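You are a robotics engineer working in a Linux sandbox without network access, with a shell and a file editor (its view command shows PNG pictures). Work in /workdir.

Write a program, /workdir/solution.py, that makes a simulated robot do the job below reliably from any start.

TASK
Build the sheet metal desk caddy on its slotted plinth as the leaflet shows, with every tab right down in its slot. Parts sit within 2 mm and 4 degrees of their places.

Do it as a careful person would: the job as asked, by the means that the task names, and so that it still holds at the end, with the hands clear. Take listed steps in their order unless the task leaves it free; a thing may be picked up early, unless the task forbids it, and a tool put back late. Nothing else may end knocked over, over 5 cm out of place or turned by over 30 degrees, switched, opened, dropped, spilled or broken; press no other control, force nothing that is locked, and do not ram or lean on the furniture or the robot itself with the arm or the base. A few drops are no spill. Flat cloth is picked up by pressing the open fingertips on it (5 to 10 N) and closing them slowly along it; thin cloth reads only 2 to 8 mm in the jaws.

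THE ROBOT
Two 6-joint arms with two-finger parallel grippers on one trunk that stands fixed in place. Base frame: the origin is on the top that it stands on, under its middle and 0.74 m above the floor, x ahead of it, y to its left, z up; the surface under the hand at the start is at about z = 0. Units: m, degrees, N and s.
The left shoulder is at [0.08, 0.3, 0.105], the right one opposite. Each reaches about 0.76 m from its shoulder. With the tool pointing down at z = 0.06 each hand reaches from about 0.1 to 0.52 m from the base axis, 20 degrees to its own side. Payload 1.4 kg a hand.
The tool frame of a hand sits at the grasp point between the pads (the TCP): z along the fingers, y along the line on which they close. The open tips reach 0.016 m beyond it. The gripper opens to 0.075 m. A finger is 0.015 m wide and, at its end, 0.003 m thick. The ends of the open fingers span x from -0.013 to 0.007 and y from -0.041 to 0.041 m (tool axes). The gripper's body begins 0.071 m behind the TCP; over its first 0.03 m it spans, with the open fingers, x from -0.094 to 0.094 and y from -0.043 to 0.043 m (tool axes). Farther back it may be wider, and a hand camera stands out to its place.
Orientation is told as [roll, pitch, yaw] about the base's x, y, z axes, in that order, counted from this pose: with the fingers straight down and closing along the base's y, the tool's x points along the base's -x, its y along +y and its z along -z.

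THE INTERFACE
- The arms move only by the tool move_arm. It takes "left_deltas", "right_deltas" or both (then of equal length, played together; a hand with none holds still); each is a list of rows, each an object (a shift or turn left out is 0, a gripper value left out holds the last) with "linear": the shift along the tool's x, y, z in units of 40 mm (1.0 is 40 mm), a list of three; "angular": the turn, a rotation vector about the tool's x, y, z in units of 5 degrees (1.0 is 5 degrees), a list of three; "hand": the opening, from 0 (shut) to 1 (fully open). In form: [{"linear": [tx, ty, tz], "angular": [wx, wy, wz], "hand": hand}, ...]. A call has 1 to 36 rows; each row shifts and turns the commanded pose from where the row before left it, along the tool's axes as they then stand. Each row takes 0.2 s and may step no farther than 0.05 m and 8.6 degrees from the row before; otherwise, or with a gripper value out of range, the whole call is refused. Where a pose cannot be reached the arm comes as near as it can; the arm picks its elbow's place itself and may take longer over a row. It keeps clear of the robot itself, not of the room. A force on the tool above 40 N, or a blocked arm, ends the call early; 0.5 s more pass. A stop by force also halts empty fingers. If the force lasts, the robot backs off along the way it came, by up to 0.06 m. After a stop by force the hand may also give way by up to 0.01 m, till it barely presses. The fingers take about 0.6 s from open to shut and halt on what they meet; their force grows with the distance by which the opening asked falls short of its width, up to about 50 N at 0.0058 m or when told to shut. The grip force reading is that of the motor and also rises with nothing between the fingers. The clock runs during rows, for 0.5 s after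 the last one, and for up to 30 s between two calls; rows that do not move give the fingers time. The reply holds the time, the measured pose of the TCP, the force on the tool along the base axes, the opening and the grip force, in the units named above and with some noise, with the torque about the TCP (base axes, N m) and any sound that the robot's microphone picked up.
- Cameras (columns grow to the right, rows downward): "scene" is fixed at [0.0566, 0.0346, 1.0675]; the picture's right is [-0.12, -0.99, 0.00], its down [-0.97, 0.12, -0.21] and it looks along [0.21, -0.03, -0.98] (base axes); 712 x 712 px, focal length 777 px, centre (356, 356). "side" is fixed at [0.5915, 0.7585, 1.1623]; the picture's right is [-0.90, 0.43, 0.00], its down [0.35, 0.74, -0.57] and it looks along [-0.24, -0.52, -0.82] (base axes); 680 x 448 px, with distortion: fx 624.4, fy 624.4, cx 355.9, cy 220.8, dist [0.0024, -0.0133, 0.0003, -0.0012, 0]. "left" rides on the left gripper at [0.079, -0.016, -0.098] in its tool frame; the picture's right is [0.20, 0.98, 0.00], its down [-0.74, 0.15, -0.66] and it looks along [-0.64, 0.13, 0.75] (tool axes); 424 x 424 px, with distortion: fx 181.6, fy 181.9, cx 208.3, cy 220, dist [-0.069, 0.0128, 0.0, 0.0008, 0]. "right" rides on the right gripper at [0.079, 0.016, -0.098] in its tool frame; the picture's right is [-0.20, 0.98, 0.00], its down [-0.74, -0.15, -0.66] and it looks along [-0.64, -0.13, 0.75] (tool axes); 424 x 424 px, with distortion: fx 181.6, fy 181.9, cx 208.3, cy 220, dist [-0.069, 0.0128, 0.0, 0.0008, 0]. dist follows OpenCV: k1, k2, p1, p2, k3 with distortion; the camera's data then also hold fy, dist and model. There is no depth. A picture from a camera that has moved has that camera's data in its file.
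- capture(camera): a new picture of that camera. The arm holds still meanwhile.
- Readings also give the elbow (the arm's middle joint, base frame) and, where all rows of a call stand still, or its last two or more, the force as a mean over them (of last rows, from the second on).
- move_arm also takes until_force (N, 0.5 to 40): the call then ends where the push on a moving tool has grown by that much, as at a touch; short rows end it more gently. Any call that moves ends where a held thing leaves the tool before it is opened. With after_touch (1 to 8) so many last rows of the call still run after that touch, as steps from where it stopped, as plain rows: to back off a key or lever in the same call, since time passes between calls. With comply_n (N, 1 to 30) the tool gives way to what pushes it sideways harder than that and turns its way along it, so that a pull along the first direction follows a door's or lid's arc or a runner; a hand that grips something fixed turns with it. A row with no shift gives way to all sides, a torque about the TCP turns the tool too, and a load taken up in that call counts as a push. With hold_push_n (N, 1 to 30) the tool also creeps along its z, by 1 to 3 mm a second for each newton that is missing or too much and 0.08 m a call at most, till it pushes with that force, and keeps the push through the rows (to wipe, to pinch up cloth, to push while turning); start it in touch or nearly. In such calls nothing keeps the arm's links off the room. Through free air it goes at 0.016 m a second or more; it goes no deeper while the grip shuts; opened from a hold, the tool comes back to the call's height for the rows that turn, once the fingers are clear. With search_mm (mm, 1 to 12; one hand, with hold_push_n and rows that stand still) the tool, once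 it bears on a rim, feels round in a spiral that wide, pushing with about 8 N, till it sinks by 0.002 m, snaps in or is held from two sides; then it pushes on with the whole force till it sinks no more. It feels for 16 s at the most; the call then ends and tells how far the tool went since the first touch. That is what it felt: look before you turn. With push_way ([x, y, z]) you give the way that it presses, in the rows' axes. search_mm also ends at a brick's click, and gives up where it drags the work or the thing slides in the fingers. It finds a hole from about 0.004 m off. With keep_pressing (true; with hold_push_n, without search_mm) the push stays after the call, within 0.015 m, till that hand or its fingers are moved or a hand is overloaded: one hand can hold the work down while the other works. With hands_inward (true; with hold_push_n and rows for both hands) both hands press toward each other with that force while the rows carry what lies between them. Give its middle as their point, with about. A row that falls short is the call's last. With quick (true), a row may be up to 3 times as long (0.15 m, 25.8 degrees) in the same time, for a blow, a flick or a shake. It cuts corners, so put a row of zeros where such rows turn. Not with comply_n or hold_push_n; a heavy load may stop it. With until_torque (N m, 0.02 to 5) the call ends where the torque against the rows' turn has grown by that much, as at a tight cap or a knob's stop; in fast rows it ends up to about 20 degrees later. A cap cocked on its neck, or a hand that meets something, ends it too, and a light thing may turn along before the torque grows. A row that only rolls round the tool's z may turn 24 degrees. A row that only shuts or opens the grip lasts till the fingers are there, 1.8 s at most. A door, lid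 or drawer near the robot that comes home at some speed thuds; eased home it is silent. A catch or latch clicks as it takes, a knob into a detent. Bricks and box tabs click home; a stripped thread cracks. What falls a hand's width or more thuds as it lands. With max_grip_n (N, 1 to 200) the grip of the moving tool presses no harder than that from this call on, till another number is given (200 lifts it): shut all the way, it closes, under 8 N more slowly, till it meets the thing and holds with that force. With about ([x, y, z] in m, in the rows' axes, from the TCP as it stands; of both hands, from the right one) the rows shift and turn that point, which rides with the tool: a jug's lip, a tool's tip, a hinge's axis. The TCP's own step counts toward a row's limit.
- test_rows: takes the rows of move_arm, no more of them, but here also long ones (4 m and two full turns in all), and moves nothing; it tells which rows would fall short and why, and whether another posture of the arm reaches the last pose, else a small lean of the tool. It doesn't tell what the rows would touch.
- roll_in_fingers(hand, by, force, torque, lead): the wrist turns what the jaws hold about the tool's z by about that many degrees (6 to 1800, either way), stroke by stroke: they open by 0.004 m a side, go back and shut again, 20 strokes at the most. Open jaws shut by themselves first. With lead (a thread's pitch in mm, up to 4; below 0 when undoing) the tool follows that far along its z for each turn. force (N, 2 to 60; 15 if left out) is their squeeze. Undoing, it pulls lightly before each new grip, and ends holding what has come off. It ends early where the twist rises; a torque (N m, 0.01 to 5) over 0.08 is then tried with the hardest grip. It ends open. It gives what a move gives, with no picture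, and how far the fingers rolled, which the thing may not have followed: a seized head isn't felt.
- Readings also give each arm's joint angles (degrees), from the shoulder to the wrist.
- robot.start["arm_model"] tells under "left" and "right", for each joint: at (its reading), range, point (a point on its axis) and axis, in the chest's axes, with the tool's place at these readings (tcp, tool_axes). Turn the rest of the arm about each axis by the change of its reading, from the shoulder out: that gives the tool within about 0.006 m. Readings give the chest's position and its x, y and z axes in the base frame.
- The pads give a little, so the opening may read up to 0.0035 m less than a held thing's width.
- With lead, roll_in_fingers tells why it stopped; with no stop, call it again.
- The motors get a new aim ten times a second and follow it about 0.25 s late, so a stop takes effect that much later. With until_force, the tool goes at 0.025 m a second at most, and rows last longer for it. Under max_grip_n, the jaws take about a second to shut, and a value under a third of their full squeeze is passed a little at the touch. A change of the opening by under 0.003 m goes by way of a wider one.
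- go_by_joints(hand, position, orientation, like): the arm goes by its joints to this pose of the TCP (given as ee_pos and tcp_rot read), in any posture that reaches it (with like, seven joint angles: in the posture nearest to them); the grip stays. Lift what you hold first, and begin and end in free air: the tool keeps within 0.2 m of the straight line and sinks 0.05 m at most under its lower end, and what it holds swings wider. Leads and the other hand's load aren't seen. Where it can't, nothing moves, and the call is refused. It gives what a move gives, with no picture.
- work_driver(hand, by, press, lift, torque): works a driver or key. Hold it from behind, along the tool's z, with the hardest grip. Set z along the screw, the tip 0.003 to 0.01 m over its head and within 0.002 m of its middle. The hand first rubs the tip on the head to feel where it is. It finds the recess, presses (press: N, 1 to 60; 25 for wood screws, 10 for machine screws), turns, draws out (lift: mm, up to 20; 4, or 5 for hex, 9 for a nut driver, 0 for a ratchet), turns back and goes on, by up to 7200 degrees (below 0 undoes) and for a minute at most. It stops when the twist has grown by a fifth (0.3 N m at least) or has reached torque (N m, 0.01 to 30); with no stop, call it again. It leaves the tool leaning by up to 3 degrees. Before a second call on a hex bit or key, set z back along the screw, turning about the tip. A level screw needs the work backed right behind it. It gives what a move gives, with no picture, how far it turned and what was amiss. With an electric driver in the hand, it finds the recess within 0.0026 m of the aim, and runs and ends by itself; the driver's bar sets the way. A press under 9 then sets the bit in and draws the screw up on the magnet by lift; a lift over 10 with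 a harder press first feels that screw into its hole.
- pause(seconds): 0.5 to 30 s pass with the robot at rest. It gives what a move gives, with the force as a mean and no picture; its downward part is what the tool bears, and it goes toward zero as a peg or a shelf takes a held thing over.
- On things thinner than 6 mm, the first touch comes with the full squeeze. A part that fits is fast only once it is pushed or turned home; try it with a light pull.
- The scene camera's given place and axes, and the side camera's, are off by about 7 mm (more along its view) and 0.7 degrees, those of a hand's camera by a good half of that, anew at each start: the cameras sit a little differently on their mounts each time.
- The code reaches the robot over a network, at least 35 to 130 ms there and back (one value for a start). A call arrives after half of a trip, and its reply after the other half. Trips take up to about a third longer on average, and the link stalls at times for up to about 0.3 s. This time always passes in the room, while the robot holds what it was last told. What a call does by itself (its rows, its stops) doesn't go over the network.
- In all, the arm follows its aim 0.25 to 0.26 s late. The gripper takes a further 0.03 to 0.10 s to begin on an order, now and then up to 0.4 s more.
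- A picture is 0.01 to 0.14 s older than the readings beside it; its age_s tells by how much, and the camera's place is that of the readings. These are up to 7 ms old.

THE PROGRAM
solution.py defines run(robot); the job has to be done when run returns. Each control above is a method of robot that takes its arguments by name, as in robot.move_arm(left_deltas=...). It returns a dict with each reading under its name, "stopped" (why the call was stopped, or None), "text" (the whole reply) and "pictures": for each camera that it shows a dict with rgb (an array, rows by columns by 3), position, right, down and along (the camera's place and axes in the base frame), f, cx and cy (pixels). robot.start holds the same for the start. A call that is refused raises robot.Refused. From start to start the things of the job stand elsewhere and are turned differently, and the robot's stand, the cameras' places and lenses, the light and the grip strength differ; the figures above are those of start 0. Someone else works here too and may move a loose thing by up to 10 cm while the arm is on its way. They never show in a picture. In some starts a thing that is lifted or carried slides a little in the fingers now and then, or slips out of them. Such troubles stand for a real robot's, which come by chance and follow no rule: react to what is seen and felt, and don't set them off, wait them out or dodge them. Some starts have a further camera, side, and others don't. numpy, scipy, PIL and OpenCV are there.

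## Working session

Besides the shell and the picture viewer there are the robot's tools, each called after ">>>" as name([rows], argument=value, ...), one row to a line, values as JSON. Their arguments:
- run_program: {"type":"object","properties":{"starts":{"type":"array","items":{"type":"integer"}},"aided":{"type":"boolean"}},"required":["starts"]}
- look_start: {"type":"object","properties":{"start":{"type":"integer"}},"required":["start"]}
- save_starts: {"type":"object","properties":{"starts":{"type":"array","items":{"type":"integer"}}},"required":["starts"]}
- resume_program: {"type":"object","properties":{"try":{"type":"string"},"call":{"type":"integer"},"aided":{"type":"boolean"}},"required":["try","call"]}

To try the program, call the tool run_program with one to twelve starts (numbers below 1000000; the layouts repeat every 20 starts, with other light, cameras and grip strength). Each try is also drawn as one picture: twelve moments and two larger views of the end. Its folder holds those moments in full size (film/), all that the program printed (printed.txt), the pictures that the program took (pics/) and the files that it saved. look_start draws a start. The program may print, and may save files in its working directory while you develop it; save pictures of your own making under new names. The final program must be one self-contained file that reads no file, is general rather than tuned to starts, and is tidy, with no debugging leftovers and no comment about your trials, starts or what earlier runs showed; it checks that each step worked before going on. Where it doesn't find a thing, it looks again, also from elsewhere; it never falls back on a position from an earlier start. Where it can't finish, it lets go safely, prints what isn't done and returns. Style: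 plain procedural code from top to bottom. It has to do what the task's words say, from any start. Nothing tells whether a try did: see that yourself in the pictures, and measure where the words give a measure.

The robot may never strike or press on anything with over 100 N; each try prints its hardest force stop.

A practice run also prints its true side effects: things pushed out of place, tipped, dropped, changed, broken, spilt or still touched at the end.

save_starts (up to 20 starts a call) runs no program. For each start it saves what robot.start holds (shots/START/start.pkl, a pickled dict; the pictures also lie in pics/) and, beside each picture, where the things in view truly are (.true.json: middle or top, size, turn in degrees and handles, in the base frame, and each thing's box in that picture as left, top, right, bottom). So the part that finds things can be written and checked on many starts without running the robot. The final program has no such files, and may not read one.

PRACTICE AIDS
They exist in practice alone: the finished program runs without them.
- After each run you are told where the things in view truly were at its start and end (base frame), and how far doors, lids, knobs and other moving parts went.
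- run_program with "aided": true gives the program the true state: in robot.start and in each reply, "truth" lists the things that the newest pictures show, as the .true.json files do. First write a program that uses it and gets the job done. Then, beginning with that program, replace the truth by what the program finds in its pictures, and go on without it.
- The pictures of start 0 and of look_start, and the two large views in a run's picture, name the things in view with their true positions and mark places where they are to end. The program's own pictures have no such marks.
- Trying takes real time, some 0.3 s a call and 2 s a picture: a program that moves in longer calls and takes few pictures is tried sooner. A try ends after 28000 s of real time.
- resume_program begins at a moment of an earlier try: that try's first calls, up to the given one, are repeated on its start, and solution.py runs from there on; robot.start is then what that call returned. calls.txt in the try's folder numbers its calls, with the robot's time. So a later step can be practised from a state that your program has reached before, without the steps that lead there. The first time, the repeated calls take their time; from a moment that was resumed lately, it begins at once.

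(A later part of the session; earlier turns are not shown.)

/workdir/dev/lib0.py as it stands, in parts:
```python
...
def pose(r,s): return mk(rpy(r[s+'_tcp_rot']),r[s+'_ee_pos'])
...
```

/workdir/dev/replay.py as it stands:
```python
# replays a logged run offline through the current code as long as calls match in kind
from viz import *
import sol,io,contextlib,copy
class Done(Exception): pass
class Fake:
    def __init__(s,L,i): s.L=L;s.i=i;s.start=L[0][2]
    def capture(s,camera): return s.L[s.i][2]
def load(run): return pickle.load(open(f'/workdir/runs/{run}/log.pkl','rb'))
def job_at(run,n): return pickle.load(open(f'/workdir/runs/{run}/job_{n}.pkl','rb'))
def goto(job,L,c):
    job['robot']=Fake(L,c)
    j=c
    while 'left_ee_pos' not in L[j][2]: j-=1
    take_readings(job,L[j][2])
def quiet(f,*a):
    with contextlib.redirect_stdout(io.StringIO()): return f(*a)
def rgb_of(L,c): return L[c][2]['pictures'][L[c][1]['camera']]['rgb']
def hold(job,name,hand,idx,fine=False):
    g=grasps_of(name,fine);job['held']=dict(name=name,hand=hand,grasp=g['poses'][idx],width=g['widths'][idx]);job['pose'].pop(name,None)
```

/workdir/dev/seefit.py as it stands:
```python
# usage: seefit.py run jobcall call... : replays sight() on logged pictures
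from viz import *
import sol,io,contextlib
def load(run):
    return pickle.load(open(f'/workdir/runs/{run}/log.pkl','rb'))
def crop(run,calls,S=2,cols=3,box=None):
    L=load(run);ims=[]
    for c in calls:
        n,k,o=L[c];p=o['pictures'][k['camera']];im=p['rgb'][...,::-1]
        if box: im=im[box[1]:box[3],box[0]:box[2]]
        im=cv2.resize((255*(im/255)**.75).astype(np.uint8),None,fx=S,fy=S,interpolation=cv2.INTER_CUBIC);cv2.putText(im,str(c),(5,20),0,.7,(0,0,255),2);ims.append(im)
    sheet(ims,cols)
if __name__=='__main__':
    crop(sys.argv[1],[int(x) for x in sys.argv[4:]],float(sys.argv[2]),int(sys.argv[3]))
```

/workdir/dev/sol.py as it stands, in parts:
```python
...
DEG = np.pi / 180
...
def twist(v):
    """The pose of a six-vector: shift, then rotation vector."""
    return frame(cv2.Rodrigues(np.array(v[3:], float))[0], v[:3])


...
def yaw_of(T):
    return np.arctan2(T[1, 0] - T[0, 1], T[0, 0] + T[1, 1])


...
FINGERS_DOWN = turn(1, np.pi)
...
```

View /workdir/v/a.png

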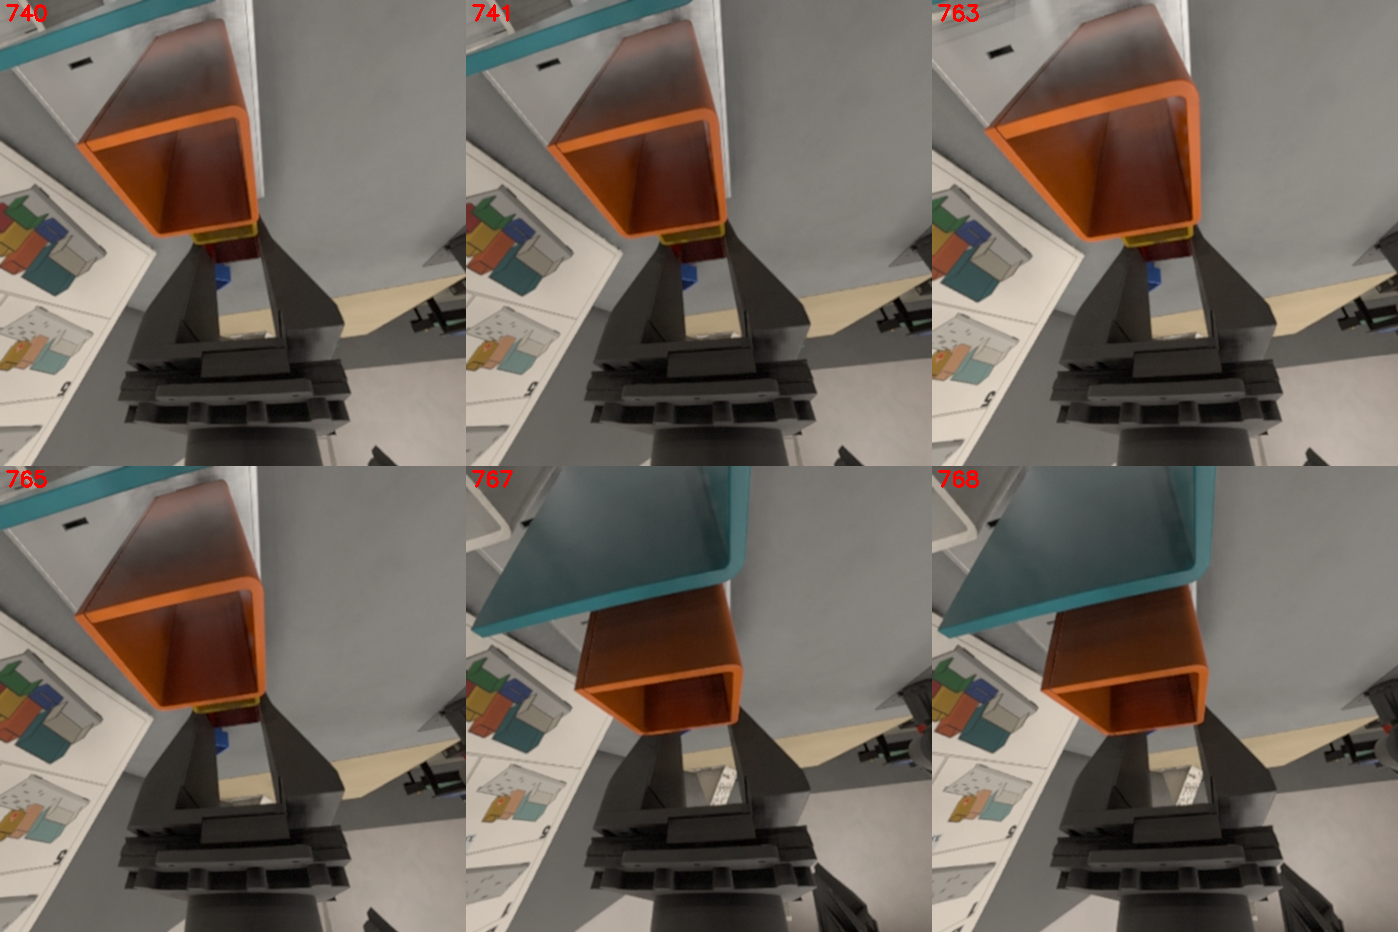

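View /workdir/runs/016_start3/film.png

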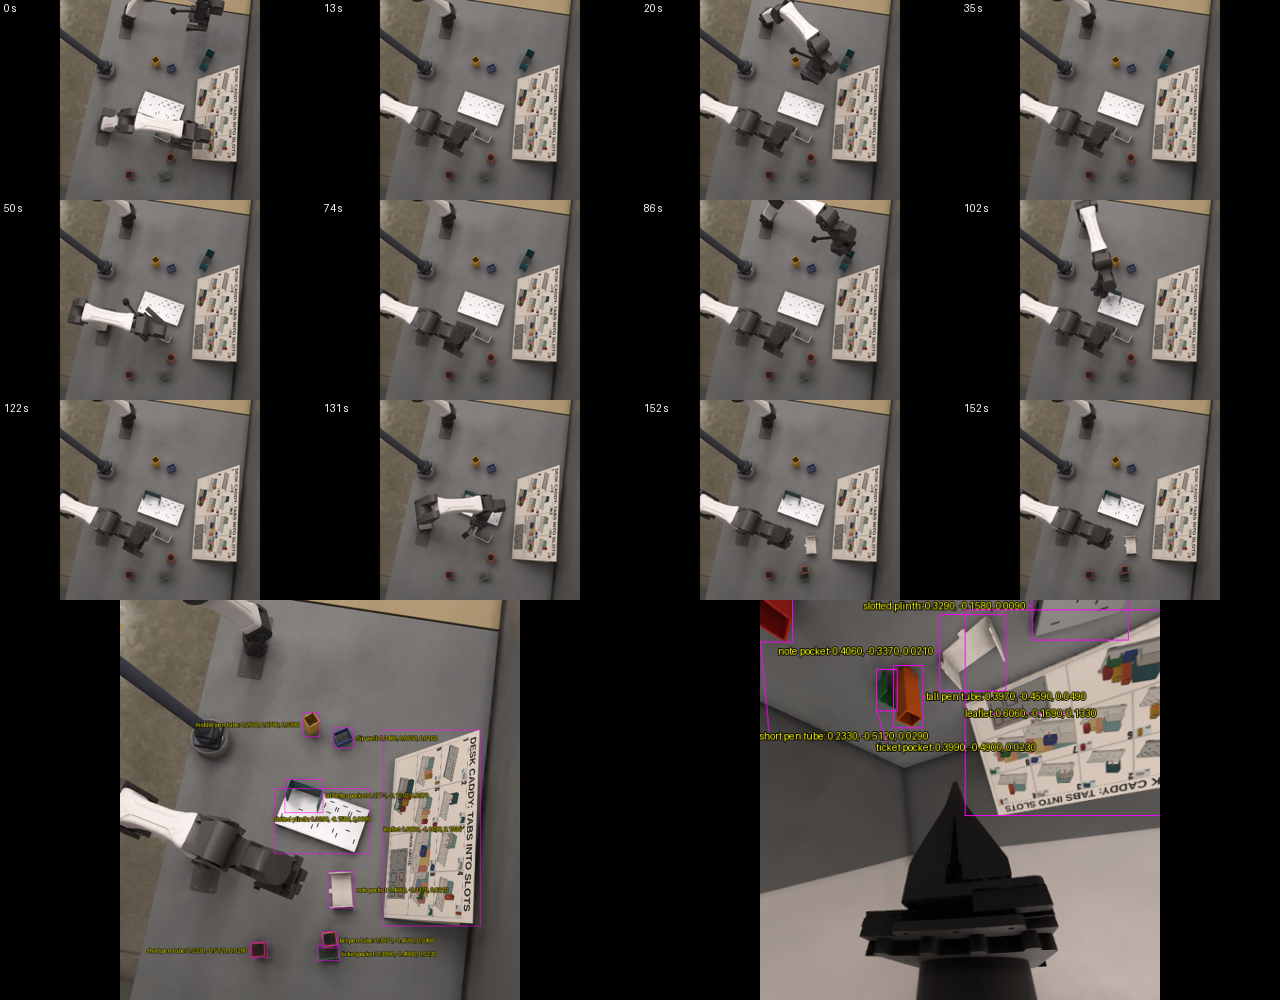

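```bash
cd /workdir/dev && cat > t23.py <<'EOF'
from replay import *
from lib0 import pose
run='016_start3';L=load(run);job=job_at(run,43)
for c in range(43,61):
    n,k,o=L[c]
    print(c,n,k.get('camera') or len(list(k.values())[0]),o.get('clock'),o.get('right_ee_pos'),o.get('right_tcp_rot'),o.get('right_grip_width'),o.get('stopped'))
print(L[57][2]['text'][:1500])
T=pose(L[55][2],'right')
for i,r in enumerate(L[57][1]['right_deltas']):
    T=T@twist(np.r_[np.array(r['linear'])*.04,np.array(r['angular'])*5*DEG]);print(i+1,T[:3,3],round(yaw_of(T@FINGERS_DOWN)/DEG))
EOF
python t23.py; python seefit.py 016_start3 1.0 3 46 48 52 56 58 60
```

```text
43 move_arm 4 113.8 [0.2744, -0.3579, 0.2784] [0.1, -41.2, -14.8] 0.0752 None
44 move_arm 36 121.7 [0.2745, -0.358, 0.2783] [0.2, -41.2, -14.9] 0.0752 None
45 move_arm 1 122.4 [0.2745, -0.358, 0.2783] [0.2, -41.2, -14.9] 0.0752 None
46 capture scene None None None None None
47 move_arm 27 130.9 [0.3201, -0.2751, 0.0878] [-3.0, 12.3, 73.0] 0.0176 None
48 capture right None None None None None
49 move_arm 1 132.1 [0.3194, -0.2792, 0.0885] [-0.5, 13.1, 74.7] 0.0176 None
50 capture right None None None None None
51 move_arm 1 133.4 [0.3195, -0.2798, 0.0868] [-1.7, 12.9, 73.9] 0.0176 None
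52 capture right None None None None None
53 move_arm 5 136.0 [0.3179, -0.2793, 0.0556] [-3.1, 12.7, 73.2] 0.0176 None
54 move_arm 3 137.4 [0.3183, -0.2794, 0.0555] [-3.2, 12.6, 73.1] 0.0014 None
55 move_arm 2 138.3 [0.3178, -0.2793, 0.0661] [-2.1, 13.2, 73.5] 0.0014 None
56 capture right None None None None None
57 move_arm 36 143.3 [0.3057, -0.2731, 0.2266] [-21.5, -0.8, 53.7] 0.0002 stopped in row 17 (right hand): the held thing left the tool; the commanded pose is now the measured one
58 capture right None None None None None
59 move_arm 21 151.5 [0.2885, -0.3561, 0.2889] [-1.5, -44.3, -11.2] 0.0002 None
60 capture scene None None None None None
clock: 143.3
left_ee_pos: [0.2699, 0.3871, 0.2839]
left_tcp_rot: [-1.4, -42.5, 24.4]
left_ft_force: [0.3, -0.2, -0.4]
left_moment: [-0.01, -0.01, 0.0]
left_grip_width: 0.0172
left_grip_force: 0.1
left_joint angles: [-23.0, -27.9, 0.0, 94.4, 71.0, 89.6, 1.0]
left_elbow: [-0.0374, 0.2586, 0.3345]
right_ee_pos: [0.3057, -0.2731, 0.2266]
right_tcp_rot: [-21.5, -0.8, 53.7]
right_ft_force: [0.6, 0.7, 0.6]
right_moment: [0.0, 0.02, -0.03]
right_grip_width: 0.0002
right_grip_force: 42.3
right_joint angles: [23.5, -6.6, 0.0, 90.2, 84.6, 108.1, -31.8]
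right_elbow: [0.0519, -0.305, 0.3641]
right joints allow a turn about the tool's z of: [160.0, -90.0]
chest position: [0.0001, -0.0, 0.105]
chest axes: [[1.0, 0.0, 0.0], [0.0, 1.0, 0.0], [0.0, 0.0, 1.0]]
heard: thud
stopped in row 17 (right hand): the held thing left the tool; the commanded pose is now the measured one
1 [ 0.3179 -0.2793  0.0761] 74
2 [ 0.3176 -0.2794  0.0862] 74
3 [ 0.3177 -0.2793  0.0961] 74
4 [ 0.3175 -0.2794  0.1062] 74
5 [ 0.3173 -0.2795  0.1312] 74
6 [ 0.3171 -0.2795  0.1567] 73
7 [ 0.3175 -0.2792  0.1725] 73
8 [ 0.3169 -0.2792  0.1885] 72
9 [ 0.3174 -0.2788  0.2095] 72
10 [ 0.3162 -0.279   0.2307] 71
11 [ 0.3137 -0.2781  0.2297] 67
12 [ 0.3113 -0.277   0.2287] 64
13 [ 0.3089 -0.2758  0.2277] 60
14 [ 0.3067 -0.2744  0.2266] 56
15 [ 0.3045 -0.2729  0.2256] 53
16 [ 0.3025 -0.2712  0.2245] 49
17 [ 0.3006 -0.2693  0.2235] 45
18 [ 0.2988 -0.2674  0.2225] 41
19 [ 0.2971 -0.2653  0.2215] 38
20 [ 0.2956 -0.2631  0.2205] 34
21 [ 0.2942 -0.2608  0.2196] 30
22 [ 0.293  -0.2584  0.2187] 27
23 [ 0.292  -0.2559  0.2178] 23
24 [ 0.2911 -0.2533  0.2169] 19
25 [ 0.2904 -0.2507  0.2161] 16
26 [ 0.2898 -0.248   0.2153] 12
27 [ 0.2894 -0.2453  0.2146] 8
28 [ 0.2892 -0.2426  0.2139] 4
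29 [ 0.2892 -0.2398  0.2133] 1
30 [ 0.2893 -0.237   0.2127] -3
31 [ 0.2897 -0.2342  0.2122] -7
32 [ 0.2902 -0.2315  0.2118] -10
33 [ 0.2908 -0.2287  0.2114] -14
34 [ 0.2916 -0.226   0.2111] -18
35 [ 0.2926 -0.2234  0.2108] -21
36 [ 0.2938 -0.2208  0.2106] -25
```

View /workdir/v/a.png

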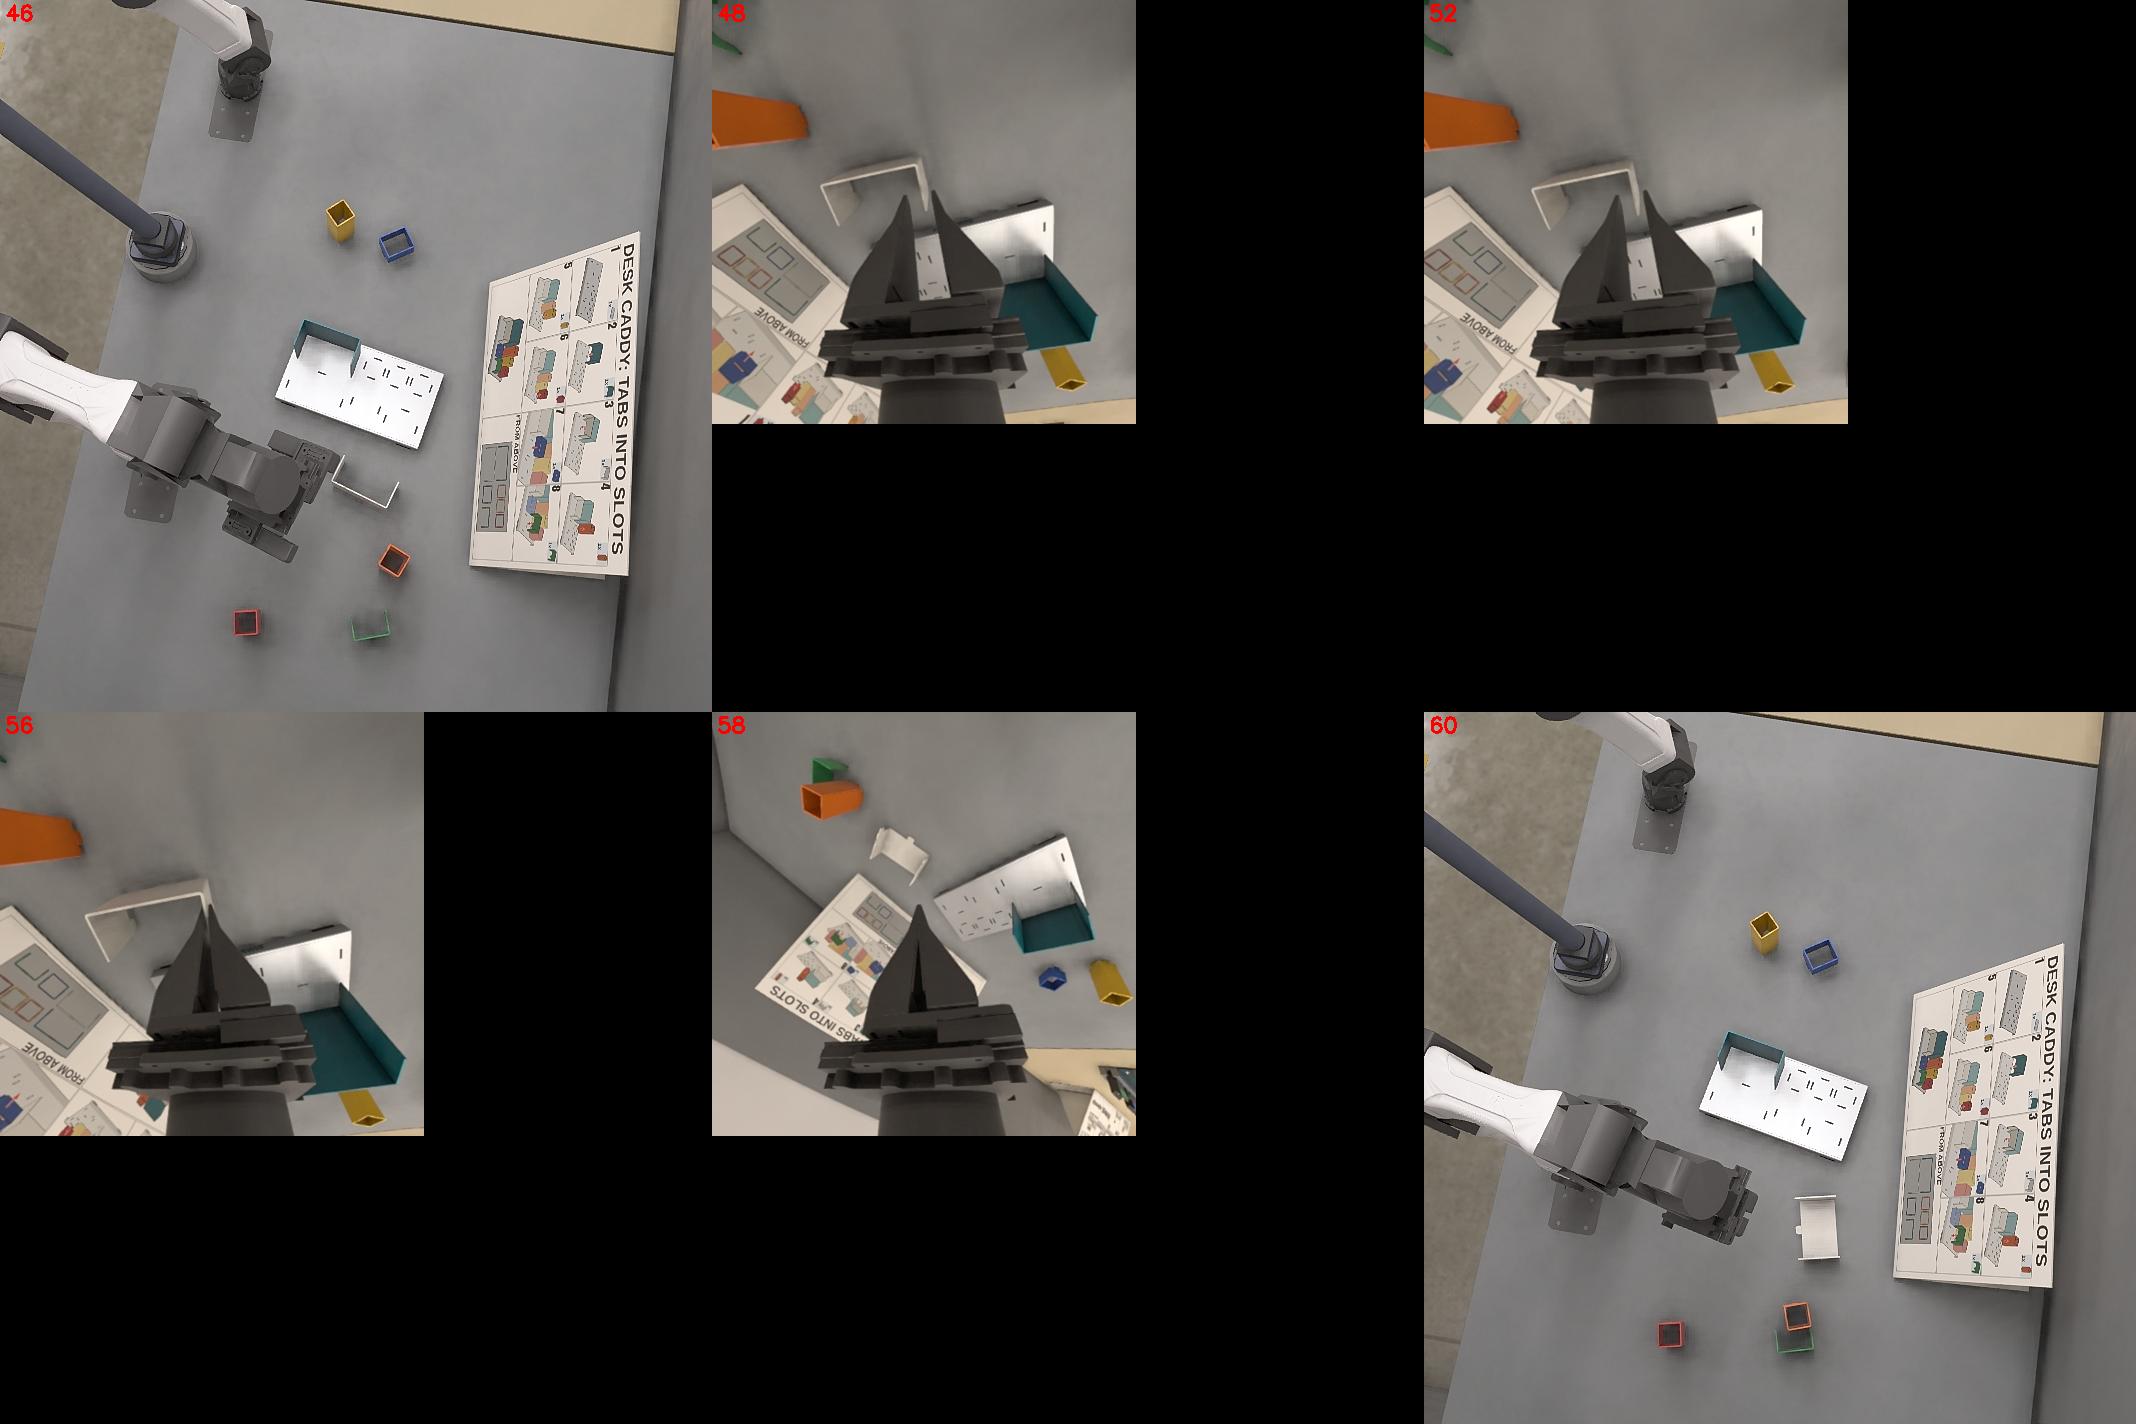

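```bash
cd /workdir && cat dev/t16.py; cat shots/14/pics/*scene*.true.json | head -c 1500; ls shots/14 shots/14/pics
```

```text
from viz import *
import time
def truth(s):
    tr={t['name']:t for c in ('scene','left','right','side') if os.path.exists(f'shots/{s}/pics/000_{c}.true.json') for t in json.load(open(f'shots/{s}/pics/000_{c}.true.json'))['things']}
    return tr
import os
tT=lambda t:shift(*t['centre'][:2],0)@turn(2,t['yaw']*DEG)
def fake(s,rng):
    tr=truth(s)
    job=dict(placed=[],failed=[],pose={n:tT(tr[n])@shift(z=TAB) for n in DESIGN if n in tr},leaflet=tT(tr['leaflet'])@turn(2,np.pi/2)@shift(-.09))
    job['pose'][PLINTH]=tT(tr['slotted plinth'])@shift(z=.018)
    ys=[T[1,3] for T in job['pose'].values()];job['sides']=(min(-.5,min(ys)-.12),max(.52,max(ys)+.14))
    for h in HANDS: job[h]=dict(base=SHOULDER[h],offsets=rng.normal(size=6)*np.array([1.3,.5,.5,2.5,1.3,3.5])*DEG,q=PARK+[(.4 if h=='left' else -.4),0,0,0,0,0])
    return job
if __name__=='__main__':
  for n in DESIGN: print(n,len(grasps_of(n,False)['poses']),len(grasps_of(n,True)['poses']))
  rng=np.random.default_rng(0)
  for s in range(int(sys.argv[1]),int(sys.argv[2])):
    job=fake(s,rng);out=[]
    for n in DESIGN:
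        txt=''
        if n in job['pose']:
          for k in range(4):
            t0=time.time();p=plan_part(job,n,False);txt+='' if p else ' F';p=p or plan_part(job,n,True);t1=time.time()
            if p is None: txt+=' NONE';break
            arm=job[p['hand']];room=surroundings(job,p['hand'],[n]);G=p['grasp']
            a=way_out(arm,job['pose'][n]@G)
            b=leaned_out(arm,(staging(job,n,p['pose'])@G)[None])[0] if p['seat'] else way_out(arm,p['pose']@G)[2]
            r0=find_route(arm,arm['q'],a[-1],p['width']+.02,surroundings(job,p['hand']))
            r=find_route(arm,a[2],b,p['width'],room,apply(inv(G),MODEL[n]['hull']))
            txt+=' %s%s%d'%(p['hand'][0],'w' if p['width']<.01 else 'a',np.degrees(np.arctan2(G[2,0],-G[2,2])).round())+('!0' if r0 is None else '')+('!1' if r is None else '')+'(%.0f,%.0f)'%(t1-t0,time.time()-t1)
            job['pose'][n]=p['pose']
            if p['seat']: break
        job['pose'][n]=seats(job,n)[0];job['placed'].append(n);out.append(txt)
    print(s,' |'.join(out),flush=True)
{"time_s": 0.0, "things": [{"name": "slotted plinth", "centre": [0.211, -0.128, 0.009], "size": [0.22, 0.122, 0.018], "yaw": 90.0, "tilt": 0, "foot_top_z": [0.0, 0.018], "box": [323, 287, 485, 422]}, {"name": "tall letter pocket", "centre": [0.164, 0.094, 0.047], "size": [0.086, 0.041, 0.093], "yaw": -133.0, "tilt": 0, "foot_top_z": [0.0, 0.093], "box": [254, 424, 324, 472]}, {"name": "note pocket", "centre": [0.252, -0.327, 0.029], "size": [0.086, 0.041, 0.058], "yaw": -121.0, "tilt": 0, "foot_top_z": [0.0, 0.058], "box": [469, 247, 531, 284]}, {"name": "tall pen tube", "centre": [0.328, 0.038, 0.049], "size": [0.032, 0.032, 0.098], "yaw": -22.0, "tilt": 0, "foot_top_z": [0.0, 0.098], "box": [255, 314, 286, 355]}, {"name": "middle pen tube",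 "centre": [0.359, 0.177, 0.039], "size": [0.032, 0.032, 0.078], "yaw": 99.0, "tilt": 0, "foot_top_z": [0.0, 0.078], "box": [159, 344, 199, 384]}, {"name": "short pen tube", "centre": [0.01, -0.175, 0.029], "size": [0.032, 0.032, 0.058], "yaw": -115.0, "tilt": 0, "foot_top_z": [0.0, 0.058], "box": [489, 433, 520, 461]}, {"name": "clip well", "centre": [0.094, -0.108, 0.016], "size": [0.044, 0.036, 0.032], "yaw": 3.0, "tilt": 0, "foot_top_z": [0.0, 0.032], "box": [416, 403, 453, 442]}, {"name": "ticket pocket", "centre": [0.34, -0.097, 0.023], "size": [0.05, 0.031, 0.046], "yaw": -104.0, "tilt": 0, "foot_top_z": [0.0, 0.046], "box": [326, 274, 363, 309]}, {"name": "leaflet", "centre": [0.523, -0.13, 0.133], "size": [0.42, 0.193, 0.265], "yshots/14:
pics
start.pkl

shots/14/pics:
000_left.json
000_left.png
000_left.true.json
000_right.json
000_right.png
000_right.true.json
000_scene.json
000_scene.png
000_scene.true.json
000_side.json
000_side.png
000_side.true.json
```

```bash
cd /workdir; ls; ls dev dev/src; wc -l dev/src/*.py; cat dev/build.py; cat dev/wrap.py; cat dev/lib0.py
```

```text
dev
pics
runs
shots
solution.py
src
start0
v
dev:
__pycache__
build.py
cal.pkl
chk.py
kin0.py
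lib0.py
lib1.py
mont.py
plinth_mean.npy
rect.py
replay.py
seefit.py
slots.py
sol.py
sum.py
t1.py
t10.py
t11.py
t12.py
t13.py
t14.py
t15.py
t16.py
t17.py
t18.py
t19.py
t2.pkl
t2.py
t20.py
t21.py
t22.py
t23.py
t3.py
t4.py
t5.py
t6.py
t7.py
t8.py
t9.py
viz.py
wrap.py
import glob,sys,os
src=''.join(open(f).read() for f in sorted(glob.glob('/workdir/src/*.py'))).rstrip()+'\n'
if not os.path.exists('/workdir/dev/sol.py') or open('/workdir/dev/sol.py').read()!=src:
    open('/workdir/dev/sol.%d'%os.getpid(),'w').write(src);os.replace('/workdir/dev/sol.%d'%os.getpid(),'/workdir/dev/sol.py')
import sys,os,pickle,time,traceback
sys.path.insert(0,'/workdir/dev')
import sol
from lib0 import Log
def run(robot):
    R=Log(robot);t0=time.process_time()
    import builtins
    P=builtins.print
    def pr(*a,**k): P('[%d]'%(len(R.L)-1),*a,**k)
    sol.print=pr
    bi=sol.build_in
    def build_in(job,name):
        pickle.dump({k:v for k,v in job.items() if k!='robot'},open('job_%d.pkl'%(len(R.L)-1),'wb'))
        pr('==== BUILD',name,'cpu %.0f'%(time.process_time()-t0))
        return bi(job,name)
    sol.build_in=build_in
    try: sol.run(R)
    finally:
        R.save();P('cpu %.0f calls %d'%(time.process_time()-t0,len(R.L)))
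import numpy as np, pickle, time, os
from scipy.spatial.transform import Rotation as Ro
np.set_printoptions(precision=4,suppress=True,linewidth=170)
R0=np.diag([-1.,1,-1])
def rpy(r): return Ro.from_euler('xyz',r,degrees=True).as_matrix()@R0
def torpy(R): return Ro.from_matrix(R@R0.T).as_euler('xyz',degrees=True)
def mk(R,p):
    T=np.eye(4);T[:3,:3]=R;T[:3,3]=p;return T
def pose(r,s): return mk(rpy(r[s+'_tcp_rot']),r[s+'_ee_pos'])
def rot(v): return Ro.from_rotvec(v).as_matrix()
def rv(R): return Ro.from_matrix(R).as_rotvec()
class Log:
    def __init__(s,robot): s.r=robot;s.L=[('start',{},robot.start)];s.start=robot.start;s.Refused=robot.Refused
    def __getattr__(s,n):
        f=getattr(s.r,n)
        def g(**k):
            t=time.time();o=f(**k);s.L.append((n,k,o));s.dt=time.time()-t;return o
        return g
    def save(s): pickle.dump(s.L,open('log.pkl','wb'))
def rows_to(A,B,hand=None,step=.03,ang=6,n=None):
    d=B[:3,3]-A[:3,3];w=rv(A[:3,:3].T@B[:3,:3])
    n=n or max(1,int(np.ceil(max(np.linalg.norm(d)/step,np.degrees(np.linalg.norm(w))/ang))))
    out=[]
    for i in range(n):
        R=A[:3,:3]@rot(w*i/n)
        r={'linear':[float(x) for x in R.T@d/n/.04],'angular':[float(x) for x in np.degrees(w)/n/5]}
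        if hand is not None: r['hand']=hand
        out.append(r)
    return out
def show(r,s,C=None,tag=''):
    T=pose(r,s)
    e='' if C is None else ' err %s %s'%(np.round((T[:3,3]-C[:3,3])*1000,1),np.round(np.degrees(rv(T[:3,:3]@C[:3,:3].T)),1))
    print(tag,'t',r['clock'],s,r[s+'_ee_pos'],r[s+'_tcp_rot'],e,'F',r[s+'_ft_force'],'w',r[s+'_grip_width'],r[s+'_grip_force'],'q',r[s+'_joint angles'],r['stopped'])ls: cannot access 'dev/src': No such file or directory
wc: 'dev/src/*.py': No such file or directory
```

```bash
cd /workdir; cat dev/src/a_geo.py dev/src/b_arm.py
```

```text
cat: dev/src/a_geo.py: No such file or directory
cat: dev/src/b_arm.py: No such file or directory
```

```bash
cd /workdir; cat dev/src/c_fit.py dev/src/d_find.py
```

```text
cat: dev/src/c_fit.py: No such file or directory
cat: dev/src/d_find.py: No such file or directory
```

```bash
cd /workdir; cat dev/src/e_room.py dev/src/f_plan.py
```

```text
cat: dev/src/e_room.py: No such file or directory
cat: dev/src/f_plan.py: No such file or directory
```

```bash
cd /workdir; cat dev/src/g_move.py
```

```text
cat: dev/src/g_move.py: No such file or directory
```

```bash
cd /workdir; cat dev/src/h_job.py
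```

```text
cat: dev/src/h_job.py: No such file or directory
```

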